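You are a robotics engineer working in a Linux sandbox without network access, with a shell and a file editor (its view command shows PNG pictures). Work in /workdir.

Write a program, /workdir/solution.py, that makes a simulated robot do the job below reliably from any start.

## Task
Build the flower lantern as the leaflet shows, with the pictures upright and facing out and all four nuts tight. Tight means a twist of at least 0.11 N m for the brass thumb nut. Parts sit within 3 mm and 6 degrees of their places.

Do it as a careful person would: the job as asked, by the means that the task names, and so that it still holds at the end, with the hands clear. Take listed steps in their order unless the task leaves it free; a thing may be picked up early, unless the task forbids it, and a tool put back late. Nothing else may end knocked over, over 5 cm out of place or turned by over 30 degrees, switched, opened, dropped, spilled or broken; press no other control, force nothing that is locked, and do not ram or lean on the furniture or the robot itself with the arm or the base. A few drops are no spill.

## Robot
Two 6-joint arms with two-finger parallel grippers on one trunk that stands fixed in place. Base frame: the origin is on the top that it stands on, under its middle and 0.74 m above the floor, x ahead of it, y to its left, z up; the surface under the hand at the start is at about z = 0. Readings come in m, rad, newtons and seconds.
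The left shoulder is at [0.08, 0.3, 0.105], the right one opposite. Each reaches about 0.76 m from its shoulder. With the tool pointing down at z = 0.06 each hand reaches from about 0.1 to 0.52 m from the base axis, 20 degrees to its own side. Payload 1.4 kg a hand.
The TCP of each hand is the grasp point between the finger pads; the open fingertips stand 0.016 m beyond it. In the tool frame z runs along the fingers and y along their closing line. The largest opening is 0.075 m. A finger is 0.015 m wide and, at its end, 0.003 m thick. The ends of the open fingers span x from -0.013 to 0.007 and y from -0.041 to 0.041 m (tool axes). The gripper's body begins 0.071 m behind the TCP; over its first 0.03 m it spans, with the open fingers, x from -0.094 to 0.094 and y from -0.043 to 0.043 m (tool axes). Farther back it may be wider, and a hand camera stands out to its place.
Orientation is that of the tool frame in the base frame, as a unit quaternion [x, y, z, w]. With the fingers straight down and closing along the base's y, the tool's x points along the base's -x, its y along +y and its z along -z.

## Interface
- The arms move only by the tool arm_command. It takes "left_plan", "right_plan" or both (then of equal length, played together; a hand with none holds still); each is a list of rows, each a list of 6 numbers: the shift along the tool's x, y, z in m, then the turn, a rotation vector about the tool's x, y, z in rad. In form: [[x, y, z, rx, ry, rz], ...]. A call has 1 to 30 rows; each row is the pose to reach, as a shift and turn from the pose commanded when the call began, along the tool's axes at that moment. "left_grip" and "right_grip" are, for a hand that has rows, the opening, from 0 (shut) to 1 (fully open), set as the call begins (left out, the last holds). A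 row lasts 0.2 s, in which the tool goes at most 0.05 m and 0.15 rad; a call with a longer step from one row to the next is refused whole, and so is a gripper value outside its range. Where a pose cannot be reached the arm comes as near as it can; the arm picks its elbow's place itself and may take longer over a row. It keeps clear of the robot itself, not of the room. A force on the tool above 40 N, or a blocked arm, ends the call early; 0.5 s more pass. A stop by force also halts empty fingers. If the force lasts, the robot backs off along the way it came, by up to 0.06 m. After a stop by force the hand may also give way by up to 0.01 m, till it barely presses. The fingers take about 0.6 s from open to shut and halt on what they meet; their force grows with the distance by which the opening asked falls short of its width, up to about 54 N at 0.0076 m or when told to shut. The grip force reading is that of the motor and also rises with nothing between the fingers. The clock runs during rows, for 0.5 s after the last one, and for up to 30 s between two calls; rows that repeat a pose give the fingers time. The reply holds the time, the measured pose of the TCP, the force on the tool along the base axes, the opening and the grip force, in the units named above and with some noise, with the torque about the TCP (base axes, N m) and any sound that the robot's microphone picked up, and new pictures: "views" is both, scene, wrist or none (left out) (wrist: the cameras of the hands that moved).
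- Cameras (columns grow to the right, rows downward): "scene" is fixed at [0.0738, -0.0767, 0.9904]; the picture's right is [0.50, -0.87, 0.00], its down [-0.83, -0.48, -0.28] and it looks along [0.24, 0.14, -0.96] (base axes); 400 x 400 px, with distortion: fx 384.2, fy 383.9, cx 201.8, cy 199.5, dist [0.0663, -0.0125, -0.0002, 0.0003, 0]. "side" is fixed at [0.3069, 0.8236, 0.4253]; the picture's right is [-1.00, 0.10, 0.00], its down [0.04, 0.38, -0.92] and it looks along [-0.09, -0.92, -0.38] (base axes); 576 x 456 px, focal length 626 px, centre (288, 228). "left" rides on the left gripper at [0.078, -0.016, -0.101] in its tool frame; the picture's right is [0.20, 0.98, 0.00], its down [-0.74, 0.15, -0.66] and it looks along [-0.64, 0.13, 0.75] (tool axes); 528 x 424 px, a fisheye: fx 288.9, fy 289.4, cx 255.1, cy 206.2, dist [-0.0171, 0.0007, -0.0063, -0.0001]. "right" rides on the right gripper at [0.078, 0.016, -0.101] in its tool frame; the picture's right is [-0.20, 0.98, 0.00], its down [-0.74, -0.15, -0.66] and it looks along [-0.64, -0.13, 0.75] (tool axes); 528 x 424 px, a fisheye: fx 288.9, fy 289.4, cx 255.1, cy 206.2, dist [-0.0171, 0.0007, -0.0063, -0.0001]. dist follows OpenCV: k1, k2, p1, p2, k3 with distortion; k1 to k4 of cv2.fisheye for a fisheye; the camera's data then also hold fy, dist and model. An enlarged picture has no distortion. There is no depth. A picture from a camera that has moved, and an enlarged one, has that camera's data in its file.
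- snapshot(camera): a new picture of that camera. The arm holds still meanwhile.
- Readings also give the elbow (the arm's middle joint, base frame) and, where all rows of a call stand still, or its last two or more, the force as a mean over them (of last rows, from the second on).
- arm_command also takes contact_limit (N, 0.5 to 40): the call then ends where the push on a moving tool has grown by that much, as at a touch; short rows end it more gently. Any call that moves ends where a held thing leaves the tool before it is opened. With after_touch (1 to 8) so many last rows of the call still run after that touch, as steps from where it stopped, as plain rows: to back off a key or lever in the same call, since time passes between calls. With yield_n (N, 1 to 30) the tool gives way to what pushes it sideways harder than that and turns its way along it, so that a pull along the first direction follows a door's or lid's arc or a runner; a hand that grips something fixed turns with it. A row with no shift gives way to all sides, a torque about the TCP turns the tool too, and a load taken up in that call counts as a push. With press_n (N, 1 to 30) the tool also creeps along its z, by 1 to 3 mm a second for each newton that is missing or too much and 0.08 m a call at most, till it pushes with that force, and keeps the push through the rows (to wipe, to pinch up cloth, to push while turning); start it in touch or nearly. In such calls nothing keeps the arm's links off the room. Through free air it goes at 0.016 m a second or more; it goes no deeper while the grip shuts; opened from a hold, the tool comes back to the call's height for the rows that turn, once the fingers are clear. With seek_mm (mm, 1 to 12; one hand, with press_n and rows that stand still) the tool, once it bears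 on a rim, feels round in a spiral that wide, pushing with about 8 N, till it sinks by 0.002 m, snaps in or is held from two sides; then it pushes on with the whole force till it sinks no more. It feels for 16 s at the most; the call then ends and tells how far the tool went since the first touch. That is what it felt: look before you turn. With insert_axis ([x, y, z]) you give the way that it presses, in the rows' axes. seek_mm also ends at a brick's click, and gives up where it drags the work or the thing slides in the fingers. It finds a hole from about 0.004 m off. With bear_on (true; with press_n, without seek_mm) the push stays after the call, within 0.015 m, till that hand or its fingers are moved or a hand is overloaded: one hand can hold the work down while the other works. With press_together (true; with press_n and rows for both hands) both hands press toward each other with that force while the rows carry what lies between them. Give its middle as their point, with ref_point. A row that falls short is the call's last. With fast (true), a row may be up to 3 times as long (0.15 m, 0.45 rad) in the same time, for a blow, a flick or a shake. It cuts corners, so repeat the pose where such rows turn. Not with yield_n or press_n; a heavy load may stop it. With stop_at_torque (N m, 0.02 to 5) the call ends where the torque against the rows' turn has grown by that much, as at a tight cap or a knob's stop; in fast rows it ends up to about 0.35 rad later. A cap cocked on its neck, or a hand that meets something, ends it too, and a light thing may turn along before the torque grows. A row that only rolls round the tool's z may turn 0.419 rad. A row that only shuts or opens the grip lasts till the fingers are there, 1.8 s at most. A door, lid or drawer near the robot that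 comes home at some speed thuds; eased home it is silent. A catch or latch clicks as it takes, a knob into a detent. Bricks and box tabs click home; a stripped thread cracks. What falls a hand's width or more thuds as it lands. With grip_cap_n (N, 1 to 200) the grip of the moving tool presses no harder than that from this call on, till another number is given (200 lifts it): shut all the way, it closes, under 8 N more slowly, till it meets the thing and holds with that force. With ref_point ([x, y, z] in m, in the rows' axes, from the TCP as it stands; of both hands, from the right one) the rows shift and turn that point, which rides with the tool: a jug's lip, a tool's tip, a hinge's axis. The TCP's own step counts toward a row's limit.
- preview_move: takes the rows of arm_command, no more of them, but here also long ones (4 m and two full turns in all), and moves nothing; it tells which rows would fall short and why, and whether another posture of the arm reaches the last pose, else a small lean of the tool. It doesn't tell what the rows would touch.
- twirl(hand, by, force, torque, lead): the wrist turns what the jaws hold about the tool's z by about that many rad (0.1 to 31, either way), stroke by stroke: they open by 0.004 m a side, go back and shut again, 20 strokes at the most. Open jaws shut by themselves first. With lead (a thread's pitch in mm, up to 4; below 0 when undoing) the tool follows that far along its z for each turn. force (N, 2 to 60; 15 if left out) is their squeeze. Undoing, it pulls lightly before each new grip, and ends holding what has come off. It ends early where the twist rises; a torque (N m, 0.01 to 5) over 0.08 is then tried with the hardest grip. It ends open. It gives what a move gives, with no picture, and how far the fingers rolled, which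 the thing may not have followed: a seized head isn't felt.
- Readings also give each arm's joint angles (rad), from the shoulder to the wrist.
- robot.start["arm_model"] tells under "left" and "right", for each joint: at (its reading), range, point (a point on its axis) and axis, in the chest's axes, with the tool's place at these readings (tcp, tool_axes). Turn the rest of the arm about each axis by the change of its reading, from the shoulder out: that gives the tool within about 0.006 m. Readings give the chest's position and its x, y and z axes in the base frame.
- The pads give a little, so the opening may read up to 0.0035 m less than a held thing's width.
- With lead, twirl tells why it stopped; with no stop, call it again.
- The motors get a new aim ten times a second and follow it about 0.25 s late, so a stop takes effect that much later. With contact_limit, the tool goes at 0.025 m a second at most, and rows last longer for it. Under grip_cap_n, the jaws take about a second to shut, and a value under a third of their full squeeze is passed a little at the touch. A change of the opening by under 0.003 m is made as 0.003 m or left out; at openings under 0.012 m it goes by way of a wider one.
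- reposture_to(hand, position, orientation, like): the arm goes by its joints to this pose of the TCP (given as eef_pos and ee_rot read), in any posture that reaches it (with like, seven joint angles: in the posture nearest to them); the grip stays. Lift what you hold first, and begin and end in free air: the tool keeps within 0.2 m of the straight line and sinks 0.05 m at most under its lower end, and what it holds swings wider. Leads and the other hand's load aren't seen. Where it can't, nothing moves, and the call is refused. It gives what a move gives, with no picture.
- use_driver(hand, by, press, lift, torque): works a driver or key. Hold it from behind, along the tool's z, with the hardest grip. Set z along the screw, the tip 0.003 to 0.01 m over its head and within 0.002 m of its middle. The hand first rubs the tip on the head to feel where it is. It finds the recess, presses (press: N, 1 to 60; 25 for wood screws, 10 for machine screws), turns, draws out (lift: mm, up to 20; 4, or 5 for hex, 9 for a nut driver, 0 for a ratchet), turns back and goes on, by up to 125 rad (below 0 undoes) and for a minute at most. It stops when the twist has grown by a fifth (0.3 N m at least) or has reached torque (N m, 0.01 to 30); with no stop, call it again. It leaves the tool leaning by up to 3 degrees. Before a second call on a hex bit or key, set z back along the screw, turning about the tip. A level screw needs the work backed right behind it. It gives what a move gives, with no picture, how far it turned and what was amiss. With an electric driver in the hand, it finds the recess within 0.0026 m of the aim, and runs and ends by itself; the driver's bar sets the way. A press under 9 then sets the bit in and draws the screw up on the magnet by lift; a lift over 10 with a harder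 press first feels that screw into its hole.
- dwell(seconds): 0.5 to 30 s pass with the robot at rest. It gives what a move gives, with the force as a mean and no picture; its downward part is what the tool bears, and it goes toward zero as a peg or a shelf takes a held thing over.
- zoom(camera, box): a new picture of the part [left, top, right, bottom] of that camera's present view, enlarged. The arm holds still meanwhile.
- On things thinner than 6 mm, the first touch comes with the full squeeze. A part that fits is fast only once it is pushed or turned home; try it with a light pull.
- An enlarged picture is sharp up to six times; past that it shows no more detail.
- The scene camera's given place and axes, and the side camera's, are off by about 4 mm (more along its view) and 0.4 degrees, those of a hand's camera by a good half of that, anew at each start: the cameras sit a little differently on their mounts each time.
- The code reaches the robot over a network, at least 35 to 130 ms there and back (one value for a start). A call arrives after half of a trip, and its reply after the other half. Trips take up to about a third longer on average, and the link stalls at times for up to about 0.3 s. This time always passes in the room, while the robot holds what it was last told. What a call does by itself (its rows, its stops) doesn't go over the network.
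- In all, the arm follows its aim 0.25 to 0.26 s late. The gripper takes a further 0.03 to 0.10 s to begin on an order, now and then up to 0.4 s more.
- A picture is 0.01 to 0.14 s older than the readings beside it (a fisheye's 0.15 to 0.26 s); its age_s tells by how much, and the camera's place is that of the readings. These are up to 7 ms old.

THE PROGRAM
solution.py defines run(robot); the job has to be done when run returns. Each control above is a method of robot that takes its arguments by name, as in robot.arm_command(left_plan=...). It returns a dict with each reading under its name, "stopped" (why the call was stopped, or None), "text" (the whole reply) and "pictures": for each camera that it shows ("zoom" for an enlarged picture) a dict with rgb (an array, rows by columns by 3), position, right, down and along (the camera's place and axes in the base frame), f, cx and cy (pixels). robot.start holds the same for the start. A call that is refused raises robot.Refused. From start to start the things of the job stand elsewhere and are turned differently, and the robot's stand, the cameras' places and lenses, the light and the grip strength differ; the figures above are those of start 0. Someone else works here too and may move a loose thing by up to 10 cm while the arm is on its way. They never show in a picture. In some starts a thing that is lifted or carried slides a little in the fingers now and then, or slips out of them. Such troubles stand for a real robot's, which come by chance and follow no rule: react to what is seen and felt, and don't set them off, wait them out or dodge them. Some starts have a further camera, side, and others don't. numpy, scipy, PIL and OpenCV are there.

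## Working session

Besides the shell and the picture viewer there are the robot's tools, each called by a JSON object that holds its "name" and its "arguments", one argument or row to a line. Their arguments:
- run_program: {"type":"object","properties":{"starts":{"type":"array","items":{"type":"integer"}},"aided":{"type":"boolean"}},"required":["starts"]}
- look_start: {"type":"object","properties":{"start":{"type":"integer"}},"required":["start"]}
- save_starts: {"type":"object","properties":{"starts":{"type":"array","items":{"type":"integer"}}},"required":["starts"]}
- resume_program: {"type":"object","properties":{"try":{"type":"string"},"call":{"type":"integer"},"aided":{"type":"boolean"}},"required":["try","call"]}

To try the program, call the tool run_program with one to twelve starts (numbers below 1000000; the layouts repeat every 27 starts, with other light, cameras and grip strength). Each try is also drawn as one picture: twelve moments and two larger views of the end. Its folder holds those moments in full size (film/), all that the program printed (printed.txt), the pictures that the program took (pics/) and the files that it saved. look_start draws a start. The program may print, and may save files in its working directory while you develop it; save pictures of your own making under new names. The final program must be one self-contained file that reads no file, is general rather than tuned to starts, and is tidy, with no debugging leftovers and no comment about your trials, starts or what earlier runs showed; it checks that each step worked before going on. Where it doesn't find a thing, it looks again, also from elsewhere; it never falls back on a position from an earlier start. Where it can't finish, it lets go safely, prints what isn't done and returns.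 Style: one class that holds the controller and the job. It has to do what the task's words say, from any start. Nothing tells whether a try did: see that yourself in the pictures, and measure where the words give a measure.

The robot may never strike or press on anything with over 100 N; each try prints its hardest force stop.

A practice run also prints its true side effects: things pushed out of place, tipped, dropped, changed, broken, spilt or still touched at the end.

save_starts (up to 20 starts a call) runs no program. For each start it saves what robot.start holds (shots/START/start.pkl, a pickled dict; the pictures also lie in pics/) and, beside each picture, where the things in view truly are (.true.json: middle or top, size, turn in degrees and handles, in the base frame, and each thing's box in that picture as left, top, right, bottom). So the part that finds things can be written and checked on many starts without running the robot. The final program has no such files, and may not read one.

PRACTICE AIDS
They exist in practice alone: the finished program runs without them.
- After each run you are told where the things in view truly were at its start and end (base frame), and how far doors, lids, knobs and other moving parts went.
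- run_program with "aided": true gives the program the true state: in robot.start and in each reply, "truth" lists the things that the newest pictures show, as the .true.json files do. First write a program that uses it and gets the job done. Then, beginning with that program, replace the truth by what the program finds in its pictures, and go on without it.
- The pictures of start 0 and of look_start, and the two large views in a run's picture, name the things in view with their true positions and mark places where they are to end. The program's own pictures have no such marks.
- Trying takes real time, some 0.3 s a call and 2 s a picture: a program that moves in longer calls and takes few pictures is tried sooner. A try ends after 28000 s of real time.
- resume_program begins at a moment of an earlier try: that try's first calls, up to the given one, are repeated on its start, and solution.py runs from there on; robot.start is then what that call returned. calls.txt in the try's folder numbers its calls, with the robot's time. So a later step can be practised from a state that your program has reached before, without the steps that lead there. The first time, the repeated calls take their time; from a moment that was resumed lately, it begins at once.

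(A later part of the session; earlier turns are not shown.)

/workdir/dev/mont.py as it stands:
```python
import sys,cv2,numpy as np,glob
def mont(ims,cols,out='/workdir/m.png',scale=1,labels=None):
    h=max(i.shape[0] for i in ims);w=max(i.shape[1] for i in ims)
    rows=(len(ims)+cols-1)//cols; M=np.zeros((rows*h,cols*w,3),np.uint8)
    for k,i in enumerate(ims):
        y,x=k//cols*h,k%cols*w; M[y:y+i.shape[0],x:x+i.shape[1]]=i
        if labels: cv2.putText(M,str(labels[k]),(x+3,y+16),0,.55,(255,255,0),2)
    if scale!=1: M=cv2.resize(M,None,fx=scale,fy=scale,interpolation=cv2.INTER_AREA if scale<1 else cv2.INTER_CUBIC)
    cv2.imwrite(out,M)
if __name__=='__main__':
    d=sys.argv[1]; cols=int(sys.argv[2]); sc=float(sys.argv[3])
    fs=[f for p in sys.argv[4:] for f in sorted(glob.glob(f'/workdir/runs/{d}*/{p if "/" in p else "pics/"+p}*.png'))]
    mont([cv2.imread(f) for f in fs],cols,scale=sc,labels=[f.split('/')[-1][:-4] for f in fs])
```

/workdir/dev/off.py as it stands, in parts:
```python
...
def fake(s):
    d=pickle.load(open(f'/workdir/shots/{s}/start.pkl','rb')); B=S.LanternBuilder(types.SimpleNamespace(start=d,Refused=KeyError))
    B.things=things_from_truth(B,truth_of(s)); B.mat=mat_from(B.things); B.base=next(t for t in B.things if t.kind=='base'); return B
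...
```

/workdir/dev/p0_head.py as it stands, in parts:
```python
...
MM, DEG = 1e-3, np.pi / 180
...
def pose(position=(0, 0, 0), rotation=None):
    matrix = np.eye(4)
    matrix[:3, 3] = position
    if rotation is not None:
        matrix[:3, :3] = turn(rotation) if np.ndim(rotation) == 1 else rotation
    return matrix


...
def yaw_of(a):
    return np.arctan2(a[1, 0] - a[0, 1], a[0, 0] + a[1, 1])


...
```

```bash
cd /workdir/dev; cat p1_arm.py; cat t52.py; cat off.py
```

```text
    # ------------------------------------------------------------------ kinematics and the arms' errors

    @staticmethod
    def forward(arm, q):
        """The tool's poses for joint angles."""
        q, s = np.moveaxis(q, -1, 0), arm.side
        return (pose(FOOT * [1, s, 1]) @ spin(2, -s * q[0]) @ pose(X * SHOULDER) @ spin(1, q[1]) @ pose(Z * UPPER)
                @ spin(1, q[2] - BEND) @ pose(Z * FORE) @ spin(1, q[3] + BEND) @ pose(Z * WRIST)
                @ spin(0, -s * (q[4] - np.pi / 2)) @ spin(2, -s * q[5]) @ pose(TOOL))

    @staticmethod
    def joints(arm, tools):
        """The joint angles for tool poses; beyond the arm's reach, the elbow's is out of range."""
        s = arm.side
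        x, y, z = np.moveaxis(tools[..., :3, 3] - tools[..., :3, :3] @ TOOL - FOOT * [1, s, 1], -1, 0)
        swing = np.arctan2(y, x)
        rest = spin(2, -swing) @ tools
        pitch, sway = np.arctan2(rest[..., 0, 2], rest[..., 2, 2]) % (2 * np.pi), -np.arcsin(np.clip(rest[..., 1, 2], -1, 1))
        rest = spin(0, -sway) @ spin(1, -pitch) @ rest
        out, up = np.hypot(x, y) - SHOULDER - WRIST * np.sin(pitch), z - WRIST * np.cos(pitch)
        elbow = np.arccos(np.clip((out ** 2 + up ** 2 - UPPER ** 2 - FORE ** 2) / (2 * UPPER * FORE), -1, 1))
        shoulder = np.arctan2(out, up) - np.arctan2(FORE * np.sin(elbow), UPPER + FORE * np.cos(elbow))
        elbow = elbow + BEND
        return np.stack([-s * swing, shoulder, elbow, pitch - shoulder - elbow, np.pi / 2 - s * sway,
                         -s * np.arctan2(rest[..., 1, 0], rest[..., 0, 0])], -1)

    def slack(self, arm, q):
        """How far joint angles are from their stops, and from folding the hand onto the arm's foot or upper arm."""
        tools, upper = self.forward(self.arms["left"], q * [0, 1, 1, 1, 1, 1]), spin(1, q[..., 1])[..., :3, 2]
        true = q + self.joint_error(arm, q, arm.error)
        slack = np.min([q - Q_MIN, Q_MAX - q, true - Q_MIN + OVERTRAVEL, Q_MAX + OVERTRAVEL - true], axis=0).min(-1)
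        for centre, radius in HAND_BALLS:
            point = (tools @ centre)[..., :3] - FOOT
            from_foot, point = point - Z * np.clip(point[..., 2:], -FOOT[2], 0), point - X * SHOULDER
            from_arm = point - upper * np.clip((point * upper).sum(-1, keepdims=True), 0, UPPER)
            slack = np.minimum(slack, 3 * (np.linalg.norm([from_foot, from_arm], axis=-1).min(0) - radius))
        return slack

    @staticmethod
    def joint_error(arm, q, error):
        pitches = np.cumsum(q[..., 1:4], -1) - [0, BEND, 0]
        levers = np.cumsum((np.sin(pitches) * [UPPER, FORE, 0.15])[..., ::-1], -1)[..., ::-1]
        total = error[OFFSET] + error[GAIN] * (q - Q_USUAL) + error[LASH] * arm.lash + error[PLAY]
        total[..., 1:4] += error[SAG] * (levers - [0.3, 0.27, 0.03])
        return total

    @staticmethod
    def foot_error(arm, error):
        foot = FOOT * [1, arm.side, 1]
        return pose(foot + error[FOOT_ERROR][:3], error[FOOT_ERROR][3:]) @ pose(-foot)

    def tool(self, arm, q=None, error=None):
        """Where the tool truly is, now or at other readings."""
        q, error = arm.q if q is None else q, arm.error if error is None else error
        return self.foot_error(arm, error) @ self.forward(arm, q + self.joint_error(arm, q, error))

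    def eye(self, arm, error=None):
        """Where a hand's camera truly is."""
        error = arm.error if error is None else error
        return self.tool(arm, error=error) @ arm.mount @ pose(error[MOUNT][:3], error[MOUNT][3:])

    def aim(self, arm, tools):
        """The readings at which the tool truly has these poses."""
        q = self.joints(arm, inverse(self.foot_error(arm, arm.error)) @ tools)
        return q - self.joint_error(arm, q - self.joint_error(arm, q, arm.error), arm.error)

    def eye_slope(self, arm):
        eye = self.eye(arm)
        return np.array([gap(eye, self.eye(arm, arm.error + step)) for step in 1e-5 * np.eye(len(arm.error))]).T / 1e-5

    def eye_cov(self, arm):
        slope = self.eye_slope(arm)
        return slope @ arm.cov @ slope.T

    def learn(self, arm, eye, information):
        """Updates an arm's error model with a measured pose of its camera (an iterated Kalman step)."""
        before, noise = arm.error, inverse(information + np.eye(6)) + spread(0.05 * MM, 0.02 * DEG)
        for _ in range(2):
            slope = self.eye_slope(arm)
            gain = arm.cov @ slope.T @ inverse(slope @ arm.cov @ slope.T + noise)
            arm.error = before + gain @ (gap(self.eye(arm), eye) + slope @ (arm.error - before))
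        cov = arm.cov - gain @ slope @ arm.cov
        arm.cov = (cov + cov.T) / 2

    def set_reading(self, arm, read):
        """Takes a new reading of the tool; the joints' play is forgotten as they move."""
        arm.read, q = read, self.joints(arm, read)
        if arm.q is not None:
            keep = np.ones(len(arm.error))
            keep[PLAY] = np.exp(-np.maximum(abs(q - arm.q) - 0.001, 0) / 0.15 - 0.002)
            arm.error = arm.error * keep
            arm.cov = arm.cov * np.outer(keep, keep) + np.diag((1 - keep ** 2) * ERROR_SIZES ** 2)
            arm.lash = np.clip(arm.lash + (q - arm.q) / np.maximum(-arm.error[LASH], BACKLASH), -1, 1)
        arm.q = q

    # ------------------------------------------------------------------ moving

    def take_readings(self, reply):
        for name, arm in self.arms.items():
            self.set_reading(arm, pose(reply[name + "_eef_pos"], Rotation.from_quat(reply[name + "_ee_rot"]).as_matrix()))
            arm.opening, arm.force, arm.torque = (np.array(reply[f"{name}_{key}"]) for key in ("opening", "contact_force", "torque"))

    def send(self, arm, reads, width=None, **options):
        """Commands a row of poses, given as readings. Returns whether the robot went through with them."""
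        if width is not None:
            arm.width = min(width, FULL_OPENING)
            options[arm.name + "_grip"] = arm.width / FULL_OPENING
        for first in range(0, len(reads), 30):
            steps = inverse(arm.command) @ reads[first:first + 30]
            rows = np.c_[steps[:, :3, 3], Rotation.from_matrix(steps[:, :3, :3]).as_rotvec()]
            reply = self.robot.arm_command(**{arm.name + "_plan": rows.tolist()}, **options)
            self.take_readings(reply)
            self.stopped = bool(reply["stopped"]) or "out of reach" in reply["text"]
            if self.stopped:
                self.restart(arm, reply[arm.name + "_joint angles"])
                return False
            arm.command = reads[first:first + 30][-1]
        return True

    def restart(self, arm, posture):
        """After a move that was cut short: commands the pose that the tool has, from which the next rows count."""
        arm.command, arm.bias = arm.read, np.zeros(6)
        with contextlib.suppress(self.robot.Refused):
            self.take_readings(self.robot.reposture_to(
                hand=arm.name, position=arm.read[:3, 3].tolist(), like=[float(angle) for angle in posture],
                orientation=Rotation.from_matrix(arm.read[:3, :3]).as_quat().tolist()))

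    def follow(self, arm, corners, stride=0.045, hold=1, **options):
        """Moves along straight lines between joint angles, in rows no longer than a stride."""
        path, most = [self.joints(arm, arm.command)], 0.435 if options.get("fast") else 0.135
        for corner in np.clip(corners, Q_MIN + 0.003, Q_MAX - 0.003):
            count = 1
            while True:
                leg = np.linspace(path[-1], corner, count + 1)
                reads = self.forward(arm, leg)
                turns = Rotation.from_matrix(reads[:-1, :3, :3].transpose(0, 2, 1) @ reads[1:, :3, :3]).magnitude()
                longest = max(np.linalg.norm(np.diff(reads[:, :3, 3], axis=0), axis=1).max() / stride, turns.max() / most)
                if longest <= 1:
                    break
                count = max(count + 1, int(count * longest))
            path += list(leg[1:])
        return self.send(arm, self.forward(arm, np.array(path[1:] + path[-1:] * hold)), **options)

    def glide(self, arm, *targets, stride=0.015, lead=1.0, **options):
        """Moves the tool along straight lines, leading each joint by what its backlash and friction hold back."""
        stops = [self.tool(arm), *targets]
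        path = self.aim(arm, np.concatenate([line(a, b, stride, 0.11) for a, b in itertools.pairwise(stops)]))
        if self.slack(arm, path).min() < -0.004:
            raise Trouble("a pose is out of reach")
        way = np.tanh((np.diff(np.r_[[arm.q], path], axis=0) * (len(path) / 0.0015)) ** 3)
        arm.goal = path[-1] + (arm.lash - way[-1]) * arm.error[LASH]
        path += (arm.lash - way) * arm.error[LASH] + lead * STICTION * way + arm.bias
        return self.follow(arm, path, **options)

    def settle(self, arm, target, within, points=((0, 0, 0),), axes=np.eye(4), tries=10):
        """Repeats a move till some points of the tool frame are in place, within a length along each axis.

        Returns whether they came near, and were not held up by something.
        """
        def miss():
            return np.linalg.norm((place(self.tool(arm), points) - place(target, points)) @ axes[:3, :3] / within, axis=1).max()

        bias = arm.bias
        for attempt in range(tries):
            if miss() < 1 + attempt / tries:
                return True
            self.glide(arm, target, lead=0.6, hold=0)
            arm.bias = np.clip(arm.bias + 0.3 * np.clip(arm.goal - arm.q, -0.005, 0.005), -0.02, 0.02)
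        if miss() > 3:
            arm.bias = bias
        return miss() <= 3

    def drag(self, arm, targets):
        """Moves the tool through some poses against friction, leading each joint by as much as it has lagged."""
        lead, stops = np.zeros(6), [self.tool(arm), *targets]
        path = self.aim(arm, np.concatenate([line(a, b, 0.012, 0.2) for a, b in itertools.pairwise(stops)]))
        for q in [*path, path[-1], path[-1]]:
            if not self.follow(arm, [q + lead], stride=0.008, hold=0):
                return
            lead = np.clip(lead + 0.6 * (q - arm.q), -DRAG_TORQUES / STIFFNESS, DRAG_TORQUES / STIFFNESS)
        self.follow(arm, [arm.q])

    def grip(self, arm, width, force=200, rows=2):
        """Opens or shuts the fingers where they are."""
        self.send(arm, np.array([arm.command] * rows), width, grip_cap_n=force)

    # ------------------------------------------------------------------ keeping clear

    def floor(self, points):
        """The height of the mat, or of the bare top, under some points."""
        return MAT_TOP * (abs(place(inverse(self.mat), points)[..., :2]) < MAT_HALF).all(-1)

    def obstacles(self, skip=()):
        """Points on everything that stands in the way."""
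        clouds = [place(thing.pose, thing.shape.dots) for thing in self.things
                  if thing.state not in ("held", "lost") and not any(thing is other for other in skip)]
        return np.concatenate(clouds + [POLE, self.ceiling])

    def clearance(self, parts, cloud, floor=True):
        """The least distance of shapes, each at a row of poses, from a cloud of points, the floor and the leaflet."""
        least = 0.03
        for shape, poses in parts:
            corners = shape.corners @ poses[:, :3, :3].transpose(0, 2, 1) + poses[:, None, :3, 3]
            on_mat = place(inverse(self.mat), corners)
            over = (abs(on_mat[..., :2]) < MAT_HALF + 0.003).all(-1)
            leaflet = (MAT_HALF[0] + LEAFLET_GAP - on_mat[..., 0]) * np.cos(LEAFLET_LEAN) + corners[..., 2] * np.sin(LEAFLET_LEAN)
            least = min(least, leaflet.min(), (corners[..., 2] - over * MAT_TOP).min() + (0.002 if floor else 0.03))
            for at, low, high in zip(poses, corners.min(1) - least, corners.max(1) + least):
                near = cloud[((cloud > low) & (cloud < high)).all(1)]
                if len(near):
                    local = np.c_[(near - at[:3, 3]) @ at[:3, :3], np.ones(len(near))].T
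                    least = min(least, *((planes @ local).max(0).min() for planes in shape.solids))
                if least < 0:
                    return least
        return least

    def hand_clearance(self, arm, tools, cloud, width=None):
        """The clearance of a hand at a row of poses, with what it holds unless another opening is given; the other arm is parked."""
        parts = [(gripper_shape(arm.side, round((arm.opening if width is None else width) / MM)), tools)]
        if arm.held and width is None:
            parts.append((arm.held.shape, tools @ arm.in_hand))
        return self.clearance(parts, np.r_[cloud, PARKED_ARM * [1, -arm.side, 1]])

    def route(self, arm, goal, width):
        """The corners of the shortest way to some joint angles through a roadmap, keeping clear of everything.

        Only near its ends may the way be as narrow as they are. A held thing, which may slide, gets more room.
        """
        ends, cloud = np.array([arm.q, goal]), self.obstacles()
        heights = np.array([0.02, 0.04, 0.07, 0.1, 0.14, 0.2])
        raised = self.aim(arm, np.concatenate([pose(Z * height) @ self.tool(arm, ends) for height in heights]))
        swung = np.concatenate([ends - np.eye(6)[1] * height / 0.33 for height in heights])
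        high = np.c_[ends[:, 0], np.tile(PARKED[1:], (2, 1))]
        plain = np.r_[ends, raised, swung, high, (high + ends) / 2, (high + swung[-4:-2]) / 2]
        scattered = np.repeat(swung, 6, axis=0) + self.rng.normal(size=(6 * len(swung), 6)) * [0.12, 0.1, 0.15, 0.2, 0.15, 0.2]
        margins, tips = (0.024, 0.014, 0.005)[not arm.held:], self.tool(arm, ends)[:, :2, 3]
        for margin, nodes in itertools.product(margins, (plain, np.r_[plain, scattered])):
            room = np.array([self.hand_clearance(arm, self.tool(arm, q)[None], cloud, width) for q in nodes])
            nodes = nodes[np.r_[True, True, ((room > margin) & (self.slack(arm, nodes) > 0.01))[2:]]]
            lengths, free = np.linalg.norm((nodes[:, None] - nodes) * LEVERS, axis=2) + 0.02, set()

            def is_free(i, j):
                leg = np.linspace(nodes[i], nodes[j], int(lengths[i, j] / 0.008))
                tools, slack = self.tool(arm, leg), self.slack(arm, leg)
                away = np.linalg.norm(tools[:, None, :2, 3] - tips, axis=2)
                enough = np.minimum((room[:2] - 0.001 + 0.15 * np.maximum(away - 0.015, 0)).min(1), margin)
                return slack.min() >= min(slack[0], slack[-1], 0) and all(
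                    self.hand_clearance(arm, tools[k, None], cloud, width) >= enough[k] for k in self.rng.permutation(len(leg)))

            for _ in range(400):
                before, way = dijkstra(lengths, indices=1, return_predecessors=True)[1], [0]
                if before[0] < 0:
                    break
                while way[-1] != 1:
                    way.append(before[way[-1]])
                for i, j in itertools.pairwise(way):
                    if (i, j) not in free and not is_free(i, j):
                        lengths[i, j] = lengths[j, i] = 0
                        break
                    free.add((i, j))
                else:
                    return nodes[way[1:]]
        raise Trouble(f"the {arm.name} hand finds no free way")

    def travel(self, arm, target, width=None):
        """Goes to a pose round everything that stands in the way; if it is stopped, it goes back to the last corner."""
        arm.goal = self.aim(arm, target)
        if self.slack(arm, arm.goal) < 0:
            raise Trouble("a pose is out of reach")
        way = np.r_[[arm.q], self.route(arm, arm.goal, width)] + arm.bias
        if not self.follow(arm, way[1:], width=width) or abs(arm.q - arm.goal).max() > 0.1:
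            misses = np.linalg.norm((np.linspace(way[:-1], way[1:]) - arm.q) * LEVERS, axis=2).min(0)
            self.follow(arm, [way[misses.argmin()]])
            raise Trouble(f"the {arm.name} hand was stopped on its way")
"planning the recovery of fallen panels with an ideal robot"
from mock import *
from scipy.optimize import minimize
def rest_on(B,panel,xy,yaw,down):
    "lowest resting pose of a panel near level over the known things"
    cloud=B.obstacles([panel]); cloud=cloud[(np.linalg.norm(cloud[:,:2]-xy,axis=1)<.07)&(cloud[:,2]<.04)]
    g=np.array([[x,y,0] for x in np.arange(-.07,.07,.003) for y in np.arange(-.07,.07,.003)])+np.r_[xy,0]; g[:,2]=B.floor(g); cloud=np.r_[cloud,g]
    l=(cloud[:,:2]-xy)@turn(Z*yaw)[:2,:2]; ins=(abs(l)<[PANEL/2,PANEL_H/2]).all(1); l=l[ins]; z=cloud[ins,2]
    from scipy.optimize import linprog
    r=linprog([0,0,1],A_ub=-np.c_[l,np.ones(len(l))],b_ub=-z,bounds=[(-1,1)]*3).x
    return pose([*xy,r[2]+.0015],Z*yaw)@pose(rotation=np.array([np.arctan(r[1]),-np.arctan(r[0]),0]))@spin(0,-np.pi/2)@pose(-Z*PANEL_H/2)@FLIPS[down*3]
for s in [int(a) for a in sys.argv[2:]]:
  for seed in range(int(sys.argv[1])):
    B,R=mock(s,seed); rng=np.random.default_rng(seed+100*s); R.width=.003
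    B.unseen=np.ones(len(TABLE_SPOTS)); B.ceiling=B.clutter(); B.things=[t for t in B.things if t.kind!='stand']
    for a in B.arms.values(): B.rise(a); a.anchors=9
    for a in B.arms.values(): B.park(a)
    for k in ('candle','post'):
        for t in B.loose(k): t.seat=t.on_base=B.free_seats(k)[0]; t.state='placed'
    panels=sorted(B.loose('panel'),key=lambda t:t.pose[0,3])
    for t in panels: t.home=level(t.pose); t.shape=SHAPES['panel']; B.holder('stand',t.home); t.seat=None
    p=panels.pop(rng.integers(4))
    for t in panels: t.seat=t.on_base=B.free_seats('panel')[0]; t.state='placed'
    B.put(B.base,B.base.pose); p.seat=B.free_seats('panel')[0]
    d=rng.choice([-1,1]); xy=p.home[:2,3]+[d*rng.uniform(.02,.05),-rng.uniform(0,.05)]
    p.pose=rest_on(B,p,xy,-d*np.pi/2+rng.normal()*.4,int(d<0)); p.state='fallen'
    out=[f'{s}/{seed} at {(place(p.pose,Z*.0475)*1e3).round()} tilt {90-abs(90-np.arccos(p.pose[2,1])/DEG):.0f} n {90-np.arccos(abs(p.pose[2,1]))/DEG:.0f}']
    t0=time.process_time()
    try:
        plan=B.plan_scoop(p)
        if not plan: print(*out,'NO SCOOP',round(time.process_time()-t0)); continue
        tl=p.pose@plan.scoop
        out.append(f"{plan.arm.name[0]} c{plan.cost:.1f} room {B.hand_clearance(plan.arm,tl[None],B.obstacles(),SCOOP_GAPE)*1e3:.1f} slant {np.linalg.norm(gap(plan.scoop,plan.grasp)[3:])/DEG:.0f} g {(place(plan.grasp,Z*.016)*1e3).round()[::2]} {time.process_time()-t0:.0f}s")
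        old=B.plan_regrip
        def pr(arm):
            r=old(arm); out.append(f'R{r.cost:.1f}' if r else 'R-'); return r
        B.plan_regrip=pr
        B.advance('panel'); B.turn_upright(plan.arm); q=B.plan_seating_held(plan.arm); out.append(f'seat {q.cost:.1f}' if q else 'no seat')
        B.advance('panel'); out.append(p.state)
    except Exception as e:
        out.append('FAIL '+repr(e)+' '.join(f'{f.name}:{f.lineno}' for f in traceback.extract_tb(e.__traceback__)[1:]))
    print(*out,f'{time.process_time()-t0:.0f}s',flush=True)
"offline helpers"
import sys,pickle,glob,numpy as np,cv2,types,time
from mont import mont
np.set_printoptions(precision=2,suppress=True,linewidth=200)
def build(*files):
    m=types.ModuleType('sol'); exec(compile(''.join(open('/workdir/dev/'+f).read() for f in files),'sol','exec'),m.__dict__); return m
def logpics(run):
    for e in pickle.load(open(glob.glob(f'/workdir/runs/{run}/log.pkl')[0],'rb')):
        if 'pic' in e: yield e,dict(e['pic'],rgb=cv2.imdecode(e['pic']['rgb'],1))
def draw(B,view,items,up=1):
    im=np.clip(view.rgb*1.3,0,255).astype(np.uint8)[...,::-1].copy()
    if up!=1: im=cv2.resize(im,None,fx=up,fy=up,interpolation=cv2.INTER_CUBIC)
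    for edges,at,bl in items:
        l=B.outline(view,edges,at,bl)
        if not l.shows.any(): continue
        o,c=B.match(view,l,2.)
        for p,n,ok in zip((l.pixels[l.shows]+.5)*up-.5,l.normals[l.shows],(c>.4)&(abs(o)<1.3)):
            t=n[::-1]*[1,-1]*1.5
            cv2.line(im,tuple(((p-t)*16).astype(int)),tuple(((p+t)*16).astype(int)),(255,255,0) if ok else (0,0,255),1,cv2.LINE_AA,4)
    return im[::-1,::-1].copy() if view.camera in ('left','right') else im
import json,os
PARTS=sorted(f for f in os.listdir('/workdir/dev') if f[0]=='p' and f[1].isdigit() and f[2]=='_')
S=build(*PARTS,'truth.py'); globals().update({k:v for k,v in vars(S).items() if k[0]!='_'})
def truth_of(s): return [t for f in glob.glob(f'/workdir/shots/{s}/pics/*.true.json') for t in json.load(open(f))['things']]
def fake(s):
    d=pickle.load(open(f'/workdir/shots/{s}/start.pkl','rb')); B=S.LanternBuilder(types.SimpleNamespace(start=d,Refused=KeyError))
    B.things=things_from_truth(B,truth_of(s)); B.mat=mat_from(B.things); B.base=next(t for t in B.things if t.kind=='base'); return B
LAYOUTS=[s for s in range(27) if s!=15]
def state(path):
    B=S.LanternBuilder.__new__(S.LanternBuilder); vars(B).update(pickle.load(open('/workdir/runs/'+path+'.pkl','rb')))
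    for t in B.things: t.shape=S.SHAPES.get(t.kind,t.shape)
    return B
def picview(run,n,camera='left'):
    calls=[int(l.split()[0]) for l in open(f'/workdir/runs/{run}/calls.txt') if l.split()[-1]=='zoom']
    fs=sorted(glob.glob(f'/workdir/runs/{run}/pics/*_zoom.png'),key=lambda f:int(f.split('/')[-1].split('_')[0])); f=fs[calls.index(n)+len(fs)-len(calls)]
    j=json.load(open(f[:-4]+'.json')); j['rgb']=cv2.imread(f)[...,::-1]
    return S.LanternBuilder.make_view(camera,j)
```

```bash
cd /workdir/dev; cat xh.py; cat x12.py; cat x9.py; cat mk.sh; cat p3_look.py
```

```text
def before_method(name, before):
    old = getattr(LanternBuilder, name)
    def new(self, *a, **k):
        before(self, *a, **k); return old(self, *a, **k)
    setattr(LanternBuilder, name, new)
def _lean(G): return round(np.arctan2(-G[2, 0], -G[2, 2]) / DEG)
for _n in ('install', 'steer', 'set_aside'):
    before_method(_n, lambda B, p, _n=_n: log('==', _n.upper(), p.thing.kind, p.arm.name, *(('at', p.start[:3, 3] * 1e3, 'lean', _lean(p.grasp)) if hasattr(p, 'start') else ('held',)), 'cost', round(p.cost, 1), *((f'turn {wrap(yaw_of(p.bases[-1]) - yaw_of(B.base.pose)) / DEG:.0f}', (p.bases[-1] - B.base.pose)[:2, 3] * 1e3) if _n == 'steer' else ())))
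wrap_method('take', lambda B, r, p: log('TOOK', p.thing.kind, 'opening', p.arm.opening, mmdeg(gap(inverse(p.grasp), p.arm.in_hand))))
wrap_method('enter', lambda B, r, arm, *a: log('   lag', round(r * 1e3, 1), 'F', arm.force))
wrap_method('sight', lambda B, g, arm, seat: log('   REL', arm.held.kind, mmdeg(gap(g, B.held_pose(arm))), 'F', arm.force))
wrap_method('tighten', lambda B, r, *a: log('   TWIST', round(r.max(), 3), r * 100))
wrap_method('install', lambda B, r, p: log('   SEATED', p.thing.kind, mmdeg(gap(p.thing.seat, p.thing.on_base))))
wrap_method('steer', lambda B, r, p: log('   STEERED', mmdeg(gap(p.bases[-1], B.base.pose))))
def _refit(B, r, arm, thing, *a):
    if thing.kind == 'nut' and thing.state == 'placed': log('   nut', r, mmdeg(gap(thing.seat, thing.on_base))[:22])
wrap_method('refit', _refit)
def vs_truth(thing, at):
    h = dict(base=.135, post=POST_H, panel=PANEL_H, frame=.008, nut=NUT_H, candle=.061, roof=ROOF_H)[thing.kind]
    c = place(at, Z * h / 2); ts = [t for t in getattr(SPY, 'truth', []) if t['name'].endswith(thing.kind)]
    if not ts: return ''
    t = min(ts, key=lambda t: np.linalg.norm(t['centre'] - c)); return f"T{np.round((c - t['centre']) * 1e3, 1)} tilt {tilt_of(at) / DEG:.1f}/{t['tilt']}"
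wrap_method('refit_held', lambda B, r, arm, views: log('   HELD', mmdeg(gap(B.plan_now, arm.in_hand)), vs_truth(arm.held, B.held_pose(arm))))
def _took(B, r, p): B.plan_now = p.arm.in_hand; log('   GRIPPED', vs_truth(p.thing, B.held_pose(p.arm)))
wrap_method('take', _took)
wrap_method('settle', lambda B, r, *a, **k: r or log('   not settled'))
def true(B, *names, low=.0):
    seen = {}
    for cam in ('scene', 'side'):
        if cam in CAMS or cam == 'scene':
            try: seen.update({(t['name'], tuple(t['centre'])): t for t in B.robot.snapshot(camera=cam).get('truth', [])})
            except Exception: pass
    for t in seen.values():
        if any(t['name'].endswith(n) for n in names) and t['centre'][2] > low: log('      TRUE', t['name'], t['centre'], t['yaw'], t['tilt'])
CAMS = ('side',)
KINDS = ('candle', 'post', 'panel', 'frame', 'nut', 'roof')
def _ms(B, t):
    import sys; t = sys.exc_info()[1]
    log('TROUBLE', t, ' '.join(f'{f.name}:{f.lineno}' for f in _tb.extract_tb(t.__traceback__)[1:] if f.name != 'new'))
before_method('make_safe', _ms)
def _desc(t): return f"{t.kind}{np.round(t.pose[:3, 3] * 1e3).astype(int)}t{tilt_of(t.pose) / DEG:.0f} {vs_truth(t, t.pose @ (spin(0, -3 * DEG) if t.kind == 'panel' else np.eye(4)))}"
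wrap_method('adopt', lambda B, r, t: log('FOUND', _desc(t)))
wrap_method('explore', lambda B, r: log('explored', B.working.name, len(B.views)))
wrap_method('survey', lambda B, r: (log('SURVEYED lost:', [t.kind for t in B.lost()]), save_state(B)))
wrap_method('advance', lambda B, r, k: save_state(B))
wrap_method('make_safe', lambda B, r, k: save_state(B))
wrap_method('relocate', lambda B, r, t, views, *a: t.state == 'loose' and log('RELOCATED', r, _desc(t)))
def job(B, first=None):
    try:
        if first: B.find_mat = first
        B.run(); log('END', B.undone()); print(round(SPY.time), 's')
    except Exception as e:
        log('CRASH', repr(e), ' '.join(f'{f.name}:{f.lineno}' for f in _tb.extract_tb(e.__traceback__)[1:] if f.name != 'new')); save_state(B); print('CRASH', repr(e), SPY.time)
    finally: flush()

def _swing(old=LanternBuilder.swing):
    def new(B, arm, tools, width):
        t = SPY.time; r = old(B, arm, tools, width)
        log('   swing', 'shut' if width < .02 else 'open', len(tools), f'{SPY.time - t:.1f}s twist {r:.3f} open {arm.opening * 1e3:.1f}', 'dq', (B.joints(arm, arm.command) - arm.q) * 1e3, 'off', (B.tool(arm) - tools[-1])[:3, 3] * 1e3, 'q', arm.q)
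        return r
    LanternBuilder.swing = new
_swing()
DROPS = {}
def _drop(old=LanternBuilder.insert):
    def new(B, arm, seat):
        kind = arm.held.kind
        if kind in DROPS:
            tilt = DROPS.pop(kind) * DEG
            spot = B.free_spots(arm.held)[24::24]
            at = level(B.held_pose(arm)); opts = [pose(s[:3, 3] + Z * .05, at[:3, :3]) @ inverse(arm.in_hand) @ pose(rotation=Y * tilt * sg) for s in sorted(spot[:8], key=lambda s: np.linalg.norm((s - at)[:3, 3])) for sg in (1, -1)]
            opts = [o for o in opts if B.hand_clearance(arm, o[None], B.obstacles()) > .01]
            B.travel(arm, B.reachable(arm, opts)); log('DROP', kind)
            B.grip(arm, .075); B.grip(arm, 0, rows=4); raise Trouble('dropped for a test')
        return old(B, arm, seat)
    LanternBuilder.insert = new
_drop()
def run(robot):
    global VERBOSE
    VERBOSE = 2
    if _os.getcwd().endswith(('170', '189')): DROPS.update(candle=55, frame=0)
    job(begin(robot))
def run(robot):
    global VERBOSE
    VERBOSE = 2
    job(begin(robot))
#!/bin/bash
cd /workdir/dev; cat p[0-9]_*.py truth.py dbg.py $@ > ../solution.py
python3 -m py_compile ../solution.py
    # ------------------------------------------------------------------ looking

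    def zoom(self, lens, points):
        """An enlarged picture that shows some points, as far as the camera sees them; or None."""
        pixels = self.project(lens, points)
        low, high = np.clip(pixels.min(0) - 4, 0, lens.size), np.clip(pixels.max(0) + 4, 0, lens.size)
        if (high - low).min() < 6:
            return None
        side = np.clip((high - low).max(), lens.size.max() / 6, 330)
        corner = np.clip((low + high - side) / 2, 0.5, lens.size - side - 0.5)
        reply = self.robot.zoom(camera=lens.camera, box=[*corner.tolist(), *(corner + side).tolist()])
        return self.make_view(lens.camera, reply["pictures"]["zoom"])

    def look(self, arm, *subjects):
        """Pictures from a hand's camera: a wide one that places it on the grid, and one of each set of points."""
        time.sleep(0.25)
        lens = arm.lens
        lens.pose = self.eye(arm)
        spots = place(self.mat, MAT_SPOTS)
        pixels = self.project(lens, spots)
        spots = spots[((pixels > [60, 0]) & (pixels < lens.size - [60, 100])).all(1)]
        spots = spots[~self.hidden(lens.pose[:3, 3], spots, self.blockers() + self.hand_blockers(arm))]
        spots = spots[np.argsort(np.linalg.norm(spots - lens.pose[:3, 3], axis=1))[:120]]
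        wide = self.zoom(lens, spots) if len(spots) > 5 else None
        views = [view for view in [wide] + [self.zoom(lens, points) for points in subjects] if view]
        if not views:
            return []
        arm.looks += 1
        arm.mount = nudge(arm.mount, gap(arm.mount, inverse(arm.read) @ views[0].read) / arm.looks)
        self.set_reading(arm, views[0].read @ inverse(arm.mount))
        if wide:
            wide.pose, prior = self.eye(arm), self.eye_cov(arm) + spread(0.1 * MM, 0.03 * DEG)
            fit = self.fit_grid(wide, prior)
            if fit:
                self.anchor(arm, wide, fit, prior)
        for view in views:
            view.pose, view.hand = self.eye(arm), self.hand_blockers(arm)
        return views

    def anchor(self, arm, view, fit, prior):
        """Settles which lines of the grid a camera sees, and learns from that where it is.

        Where the arm's model leaves a doubt, the green has to end at the mat's outline.
        """
        def outline_met(at):
            view.pose = at
            inside, outside, beyond = [place(self.mat, [MAT_EDGES[:, :3] + MAT_EDGES[:, 6:9] * out * MM]) for out in (-5, 5, 15)]
            return np.sum(self.paint(view, green, inside) * self.paint(view, ~green, outside)
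                          - self.paint(view, green, outside) - self.paint(view, green, beyond))

        poses = [pose(self.mat[:3, :2] @ cells * PITCH) @ fit.pose for cells in itertools.product(range(-4, 5), repeat=2)]
        steps, green = np.array([gap(view.pose, at) for at in poses]), self.is_green(view.rgb)
        misses = (steps @ inverse(prior + inverse(fit.information + np.eye(6))) * steps).sum(1)
        best, second = np.argsort(misses)[:2]
        if misses[second] < 4 * misses[best] + 60:
            scores = np.array([outline_met(at) for at in poses]) - 0.1 * misses
            second, best = np.argsort(scores)[-2:]
            if scores[best] < scores[second] + 6:
                return
        if misses[best] > 25:
            arm.cov[PLAY, PLAY] += np.eye(6) * (0.3 * DEG) ** 2
        self.learn(arm, poses[best], fit.information)
        arm.anchors, arm.green = arm.anchors + 1, np.median(view.rgb[green], axis=0)

    def blockers(self, *skip):
        """The solids of the things, which may hide something from a camera."""
        held = {id(arm.held): self.held_pose(arm) for arm in self.arms.values() if arm.held}
        return [(held.get(id(thing), thing.pose), planes, 0.5 * MM) for thing in self.things
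                if thing.state != "lost" and not any(thing is other for other in skip) for planes in thing.shape.solids]

    def hand_blockers(self, arm):
        return [(self.tool(arm), planes, 1.5 * MM) for planes in gripper_shape(arm.side, round(arm.opening / MM)).solids[:5]]

    def vantages(self, arm, points, weights):
        """Poses from which a hand's camera looks at some points, and for each which of them it shows well."""
        count, radial = 1500, points - FOOT * [1, arm.side, 1]
        pick = self.rng.choice(len(points), size=count, p=weights / weights.sum())
        tools = leaning([0, 0, 0], np.arctan2(radial[pick, 1], radial[pick, 0]) + self.rng.normal(0, 0.9, count),
                        self.rng.uniform(-0.1, 0.6, count)) @ spin(0, self.rng.uniform(-0.25, 0.25, count))
        tools[:, :3, 3] = points[pick] - np.einsum("nij,nj->ni", tools[:, :3, :3], arm.mount[:3, 3] + np.outer(
            self.rng.uniform(0.17, 0.4, count), unit(np.array([-0.33, 0, 0.94]))))
        cloud, tools = self.obstacles(), tools[self.slack(arm, self.aim(arm, tools)) > 0.07]
        clear = (tool for tool in tools if self.hand_clearance(arm, tool[None], cloud) > 0.025)
        tools, shown = np.array(list(itertools.islice(clear, 150))), []
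        for arm.lens.pose in tools @ arm.mount if len(tools) else []:
            pixels, sight = self.project(arm.lens, points), arm.lens.pose[:3, 3] - points
            shown.append(((pixels > [105, 10]) & (pixels < [415, 215])).all(1) * np.clip(
                (0.55 - np.linalg.norm(sight, axis=1)) / 0.15, 0, 1) * (unit(sight)[:, 2] > 0.45))
        return tools, np.reshape(shown, (len(tools), len(points)))

    def scan(self, arm, tool, shown):
        """Takes a hand to a vantage and keeps its picture of the table for the search for parts."""
        self.travel(arm, tool, None if arm.held else FULL_OPENING)
        spots = place(self.mat, TABLE_SPOTS)
        anchors, views = arm.anchors, self.look(arm, np.r_[spots[shown > 0], spots[shown > 0] + 0.09 * Z])
        if views and (arm.anchors > anchors or anchors >= ANCHORS):
            self.keep(views[-1], arm.green)
            self.unseen *= 1 - 0.6 * shown * ~self.hidden(self.eye(arm)[:3, 3], spots + 0.01 * Z, self.blockers())

    def calibrate(self, arm):
        """Learns an arm's errors from views of the mat out of postures that differ widely."""
        on_mat = (abs(TABLE_SPOTS[:, :2]) < MAT_HALF - 0.02).all(1)
        tools, shown = self.vantages(arm, place(self.mat, TABLE_SPOTS), 1.0 * on_mat)
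        angles, grid, novelty = self.aim(arm, tools), np.minimum(shown @ on_mat / 70, 1) ** 2, np.full(len(tools), 2.0)
        for _ in range(2 * ANCHORS):
            novelty *= self.slack(arm, self.aim(arm, tools)) > 0.02
            index = np.argmax(grid * novelty * np.sqrt(shown @ (self.unseen * (on_mat + 0.3))))
            self.scan(arm, tools[index], shown[index])
            if arm.anchors >= ANCHORS:
                return
            novelty = np.minimum(novelty, np.linalg.norm((angles - angles[index]) * [2, 1, 1, 2, 2, 1], axis=1))
        raise Trouble(f"the {arm.name} camera cannot be placed on the mat's grid")

    def explore(self):
        """Looks where the table has been seen the least, with the hand that sees the most of that."""
        options = []
        for arm in self.arms.values():
            tools, shown = self.vantages(arm, place(self.mat, TABLE_SPOTS), self.unseen)
            gains = shown @ self.unseen * (2 if arm is self.working else 1)
            options += [(gains[i], arm.name, tools[i], shown[i]) for i in np.argsort(gains)[-1:]]
        _, name, tool, shown = max(options, key=lambda option: option[0])
        known = self.arms[name].anchors >= ANCHORS
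        self.call_up(self.arms[name])
        if known:
            self.scan(self.arms[name], tool, shown)

    def rise(self, arm):
        """Lifts a hand straight out of whatever it is among, and what it holds over the lantern's rods."""
        at = self.tool(arm)
        height = MAT_TOP + ROD_TOP + 0.008 - self.held_pose(arm)[2, 3] if arm.held else min(0.03, 0.17 - at[2, 3])
        lifted = self.reachable(arm, [pose(Z * max(height, 0.0) * share) @ at for share in (1, 0.95, 0.9, 0.7, 0.4, 0)])
        high = leaning([*at[:2, 3], max(0.23, lifted[2, 3] + 0.03 * bool(arm.held))], np.arctan2(-at[1, 0], -at[0, 0]), 27 * DEG)
        way = np.r_[line(at, lifted, 0.01), line(lifted, high, 0.03)]
        self.follow(arm, self.aim(arm, way) + arm.bias, hold=0)
```

```bash
cd /workdir/dev; cat mock.py; cat ed.py; python3 - <<'E'
from off import *
for s in (25,2,8,1):
    B=fake(s)
    print(s,'mat',B.mat[:3,3]*1e3,yaw_of(B.mat)/DEG)
    for t in B.things: 
        if t.kind in('panel','base','frame','roof','candle'): print('  ',t.kind,(t.pose[:3,3]*1e3).round(),round(yaw_of(t.pose)/DEG))
E
```

```text
"ideal robot: checks the planning and the code paths of the whole job"
from off import *
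import traceback
class Ideal:
    def __init__(s,B):
        s.B=B; s.t=0; s.n=0; s.cmd={n:a.read.copy() for n,a in B.arms.items()}; s.read=dict(s.cmd); s.open={n:.075 for n in B.arms}; s.width=0; s.looks=0; s.clip=0
    def reply(s):
        r=dict(stopped=None,time_s=s.t,text='')
        for n in s.cmd:
            r.update({n+'_eef_pos':s.read[n][:3,3],n+'_ee_rot':Rotation.from_matrix(s.read[n][:3,:3]).as_quat(),n+'_opening':s.open[n],n+'_contact_force':[0,0,0],n+'_torque':[0,0,0]})
        return r
    def arm_command(s,fast=False,**k):
        s.n+=1
        for n,a in s.B.arms.items():
            rows=k.get(n+'_plan')
            if rows is None: continue
            assert 1<=len(rows)<=30
            P=[np.eye(4)]+[pose(r[:3],r[3:]) for r in rows]
            for p,q in zip(P,P[1:]):
                g=gap(p,q); assert np.linalg.norm(g[:3])<=.05*(3 if fast else 1) and np.linalg.norm(g[3:])<=.15*(3 if fast else 1),g
            s.cmd[n]=s.cmd[n]@P[-1]; q=B.joints(a,s.cmd[n])
            d=q-a.q; q=a.q+np.sign(d)*np.maximum(abs(d)-STICTION*.8,0)
            s.read[n]=B.forward(a,np.clip(q,Q_MIN,Q_MAX)); s.t+=.2*len(rows)+.6
            if n+'_grip' in k: s.open[n]=max(k[n+'_grip']*.075,s.width)
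        return s.reply()
def mock(s,seed):
    global B
    B=fake(s); R=B.robot=Ideal(B); rng=np.random.default_rng(seed); B.rng=rng
    for a in B.arms.values(): a.error=rng.normal(size=39)*ERROR_SIZES*.8; a.error[LASH]=-.1*DEG; a.error[PLAY]=0
    def look(arm,*sub): arm.anchors+=1; R.t+=.6; R.looks+=1; return []
    B.look=look; B.fit=lambda thing,views,at,prior,*a,**k: Record(pose=at,share=1.,cov=prior,count=99)
    take,tighten=B.take,B.tighten
    def take2(plan): R.width=HANDLING[plan.thing.kind].width; return take(plan)
    B.take=take2; B.tighten=lambda *a: tighten(*a)*0+.24
    return B,R
if __name__=='__main__':
  seed=int(os.environ.get('SEED',0))
  for s in [int(a) for a in sys.argv[1:]] or LAYOUTS:
    B,R=mock(s,seed*100+s); out=[]; t0=time.process_time()
    for name in ('install','steer','set_aside'):
        def f(plan,old=getattr(B,name),name=name): out.append(dict(install='',steer='S',set_aside='T')[name]+f'{plan.arm.name[0]}{plan.cost:.1f}'+(('/%.0f'%(1e3*(np.linalg.norm(B.obstacles([B.base,*B.placed(),*B.loose('nut')])[:,:2]-plan.bases[-1][:2,3],axis=1).min()-.092))) if name=='steer' and plan.thing.kind!='frame' else '')); return old(plan)
        setattr(B,name,f)
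    try:
        B.unseen=np.ones(len(TABLE_SPOTS)); B.keep=lambda *a:0
        for t in B.things:
            t.seat=None
            if t.kind=='panel': t.pose=level(t.pose); t.shape=SHAPES[list(RACKS)[0]]
        B.things=[t for t in B.things if t.kind!='stand']
        def relocate(thing,views,guesses,blur=0): return True
        B.relocate=relocate
        B.ceiling=B.clutter()
        for a in B.arms.values(): B.rise(a)
        for a in B.arms.values(): B.park(a)
        k=0; last=None
        while B.undone():
            kind=B.undone()[0]
            if kind!=last: out.append(kind[:3]+':'); k=0; last=kind
            B.advance(kind); k+=1; assert k<20
        for a in B.arms.values(): B.park(a)
        out.append('r '+' '.join(str(round(min(np.linalg.norm((n.pose[:3,3]-FOOT*[1,sd,1])[:2]) for sd in (1,-1))*100)) for n in B.placed('nut')))
    except Exception as e: out.append('FAIL '+repr(e)+' '+' '.join(f'{f.name}:{f.lineno}' for f in traceback.extract_tb(e.__traceback__)[1:]))
    print(f'{s:2d} {R.t:.0f}s {R.n}c {R.looks}l cpu{time.process_time()-t0:.0f}',' '.join(out),flush=True)
def sub(f, a, b, n=1):
    s = open('/workdir/dev/' + f).read(); assert s.count(a) >= 1, (f, a); open('/workdir/dev/' + f, 'w').write(s.replace(a, b, n))
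def method(f, name, text):
    "replaces a method of the class"
    import re
    s = open('/workdir/dev/' + f).read(); m = re.search(r'^(    @staticmethod\n)?    def ' + name + r'\(.*?(?=^    def |^    @|^    # ---|^\S|\Z)', s, re.S | re.M)
    tail = '\n' if m.end() < len(s) and text else ''
    open('/workdir/dev/' + f, 'w').write(s[:m.start()] + (text.strip('\n') + '\n' if text else '') + tail + s[m.end():])
25 mat [315. 100.   9.] 0.0
   base [261. 105.   9.] 24
   candle [431.  46.   9.] -110
   panel [220. 325.   9.] -90
   panel [284. 325.   9.] -90
   panel [348. 325.   9.] -90
   panel [412. 325.   9.] -90
   frame [375. -60.  18.] -90
   roof [141. -68.   5.] 40
2 mat [365.  50.   9.] 0.0
   base [365.  65.   9.] -111
   candle [ 393. -214.    9.] -180
   panel [270. 275.   9.] -90
   panel [334. 275.   9.] -90
   panel [398. 275.   9.] -90
   panel [462. 275.   9.] -90
   frame [ 425. -110.   18.] -90
   roof [ 257. -167.    9.] 145
8 mat [ 365.05 -246.48    9.  ] -0.8951737102110752
   base [ 367. -249.    9.] -93
   candle [ 360. -505.    9.] 123
   panel [273. -20.   9.] -91
   panel [337. -21.   9.] -91
   panel [401. -22.   9.] -91
   panel [465. -23.   9.] -91
   frame [ 453. -398.   18.] -95
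   roof [ 257. -570.    6.] 24
1 mat [ 365. -250.    9.] 0.0
   base [ 435. -240.    9.] 108
   candle [ 488. -535.    9.] -152
   panel [270. -25.   9.] -90
   panel [334. -25.   9.] -90
   panel [398. -25.   9.] -90
   panel [462. -25.   9.] -90
   frame [ 425. -410.   18.] -90
   roof [ 157. -559.    0.] 1
```

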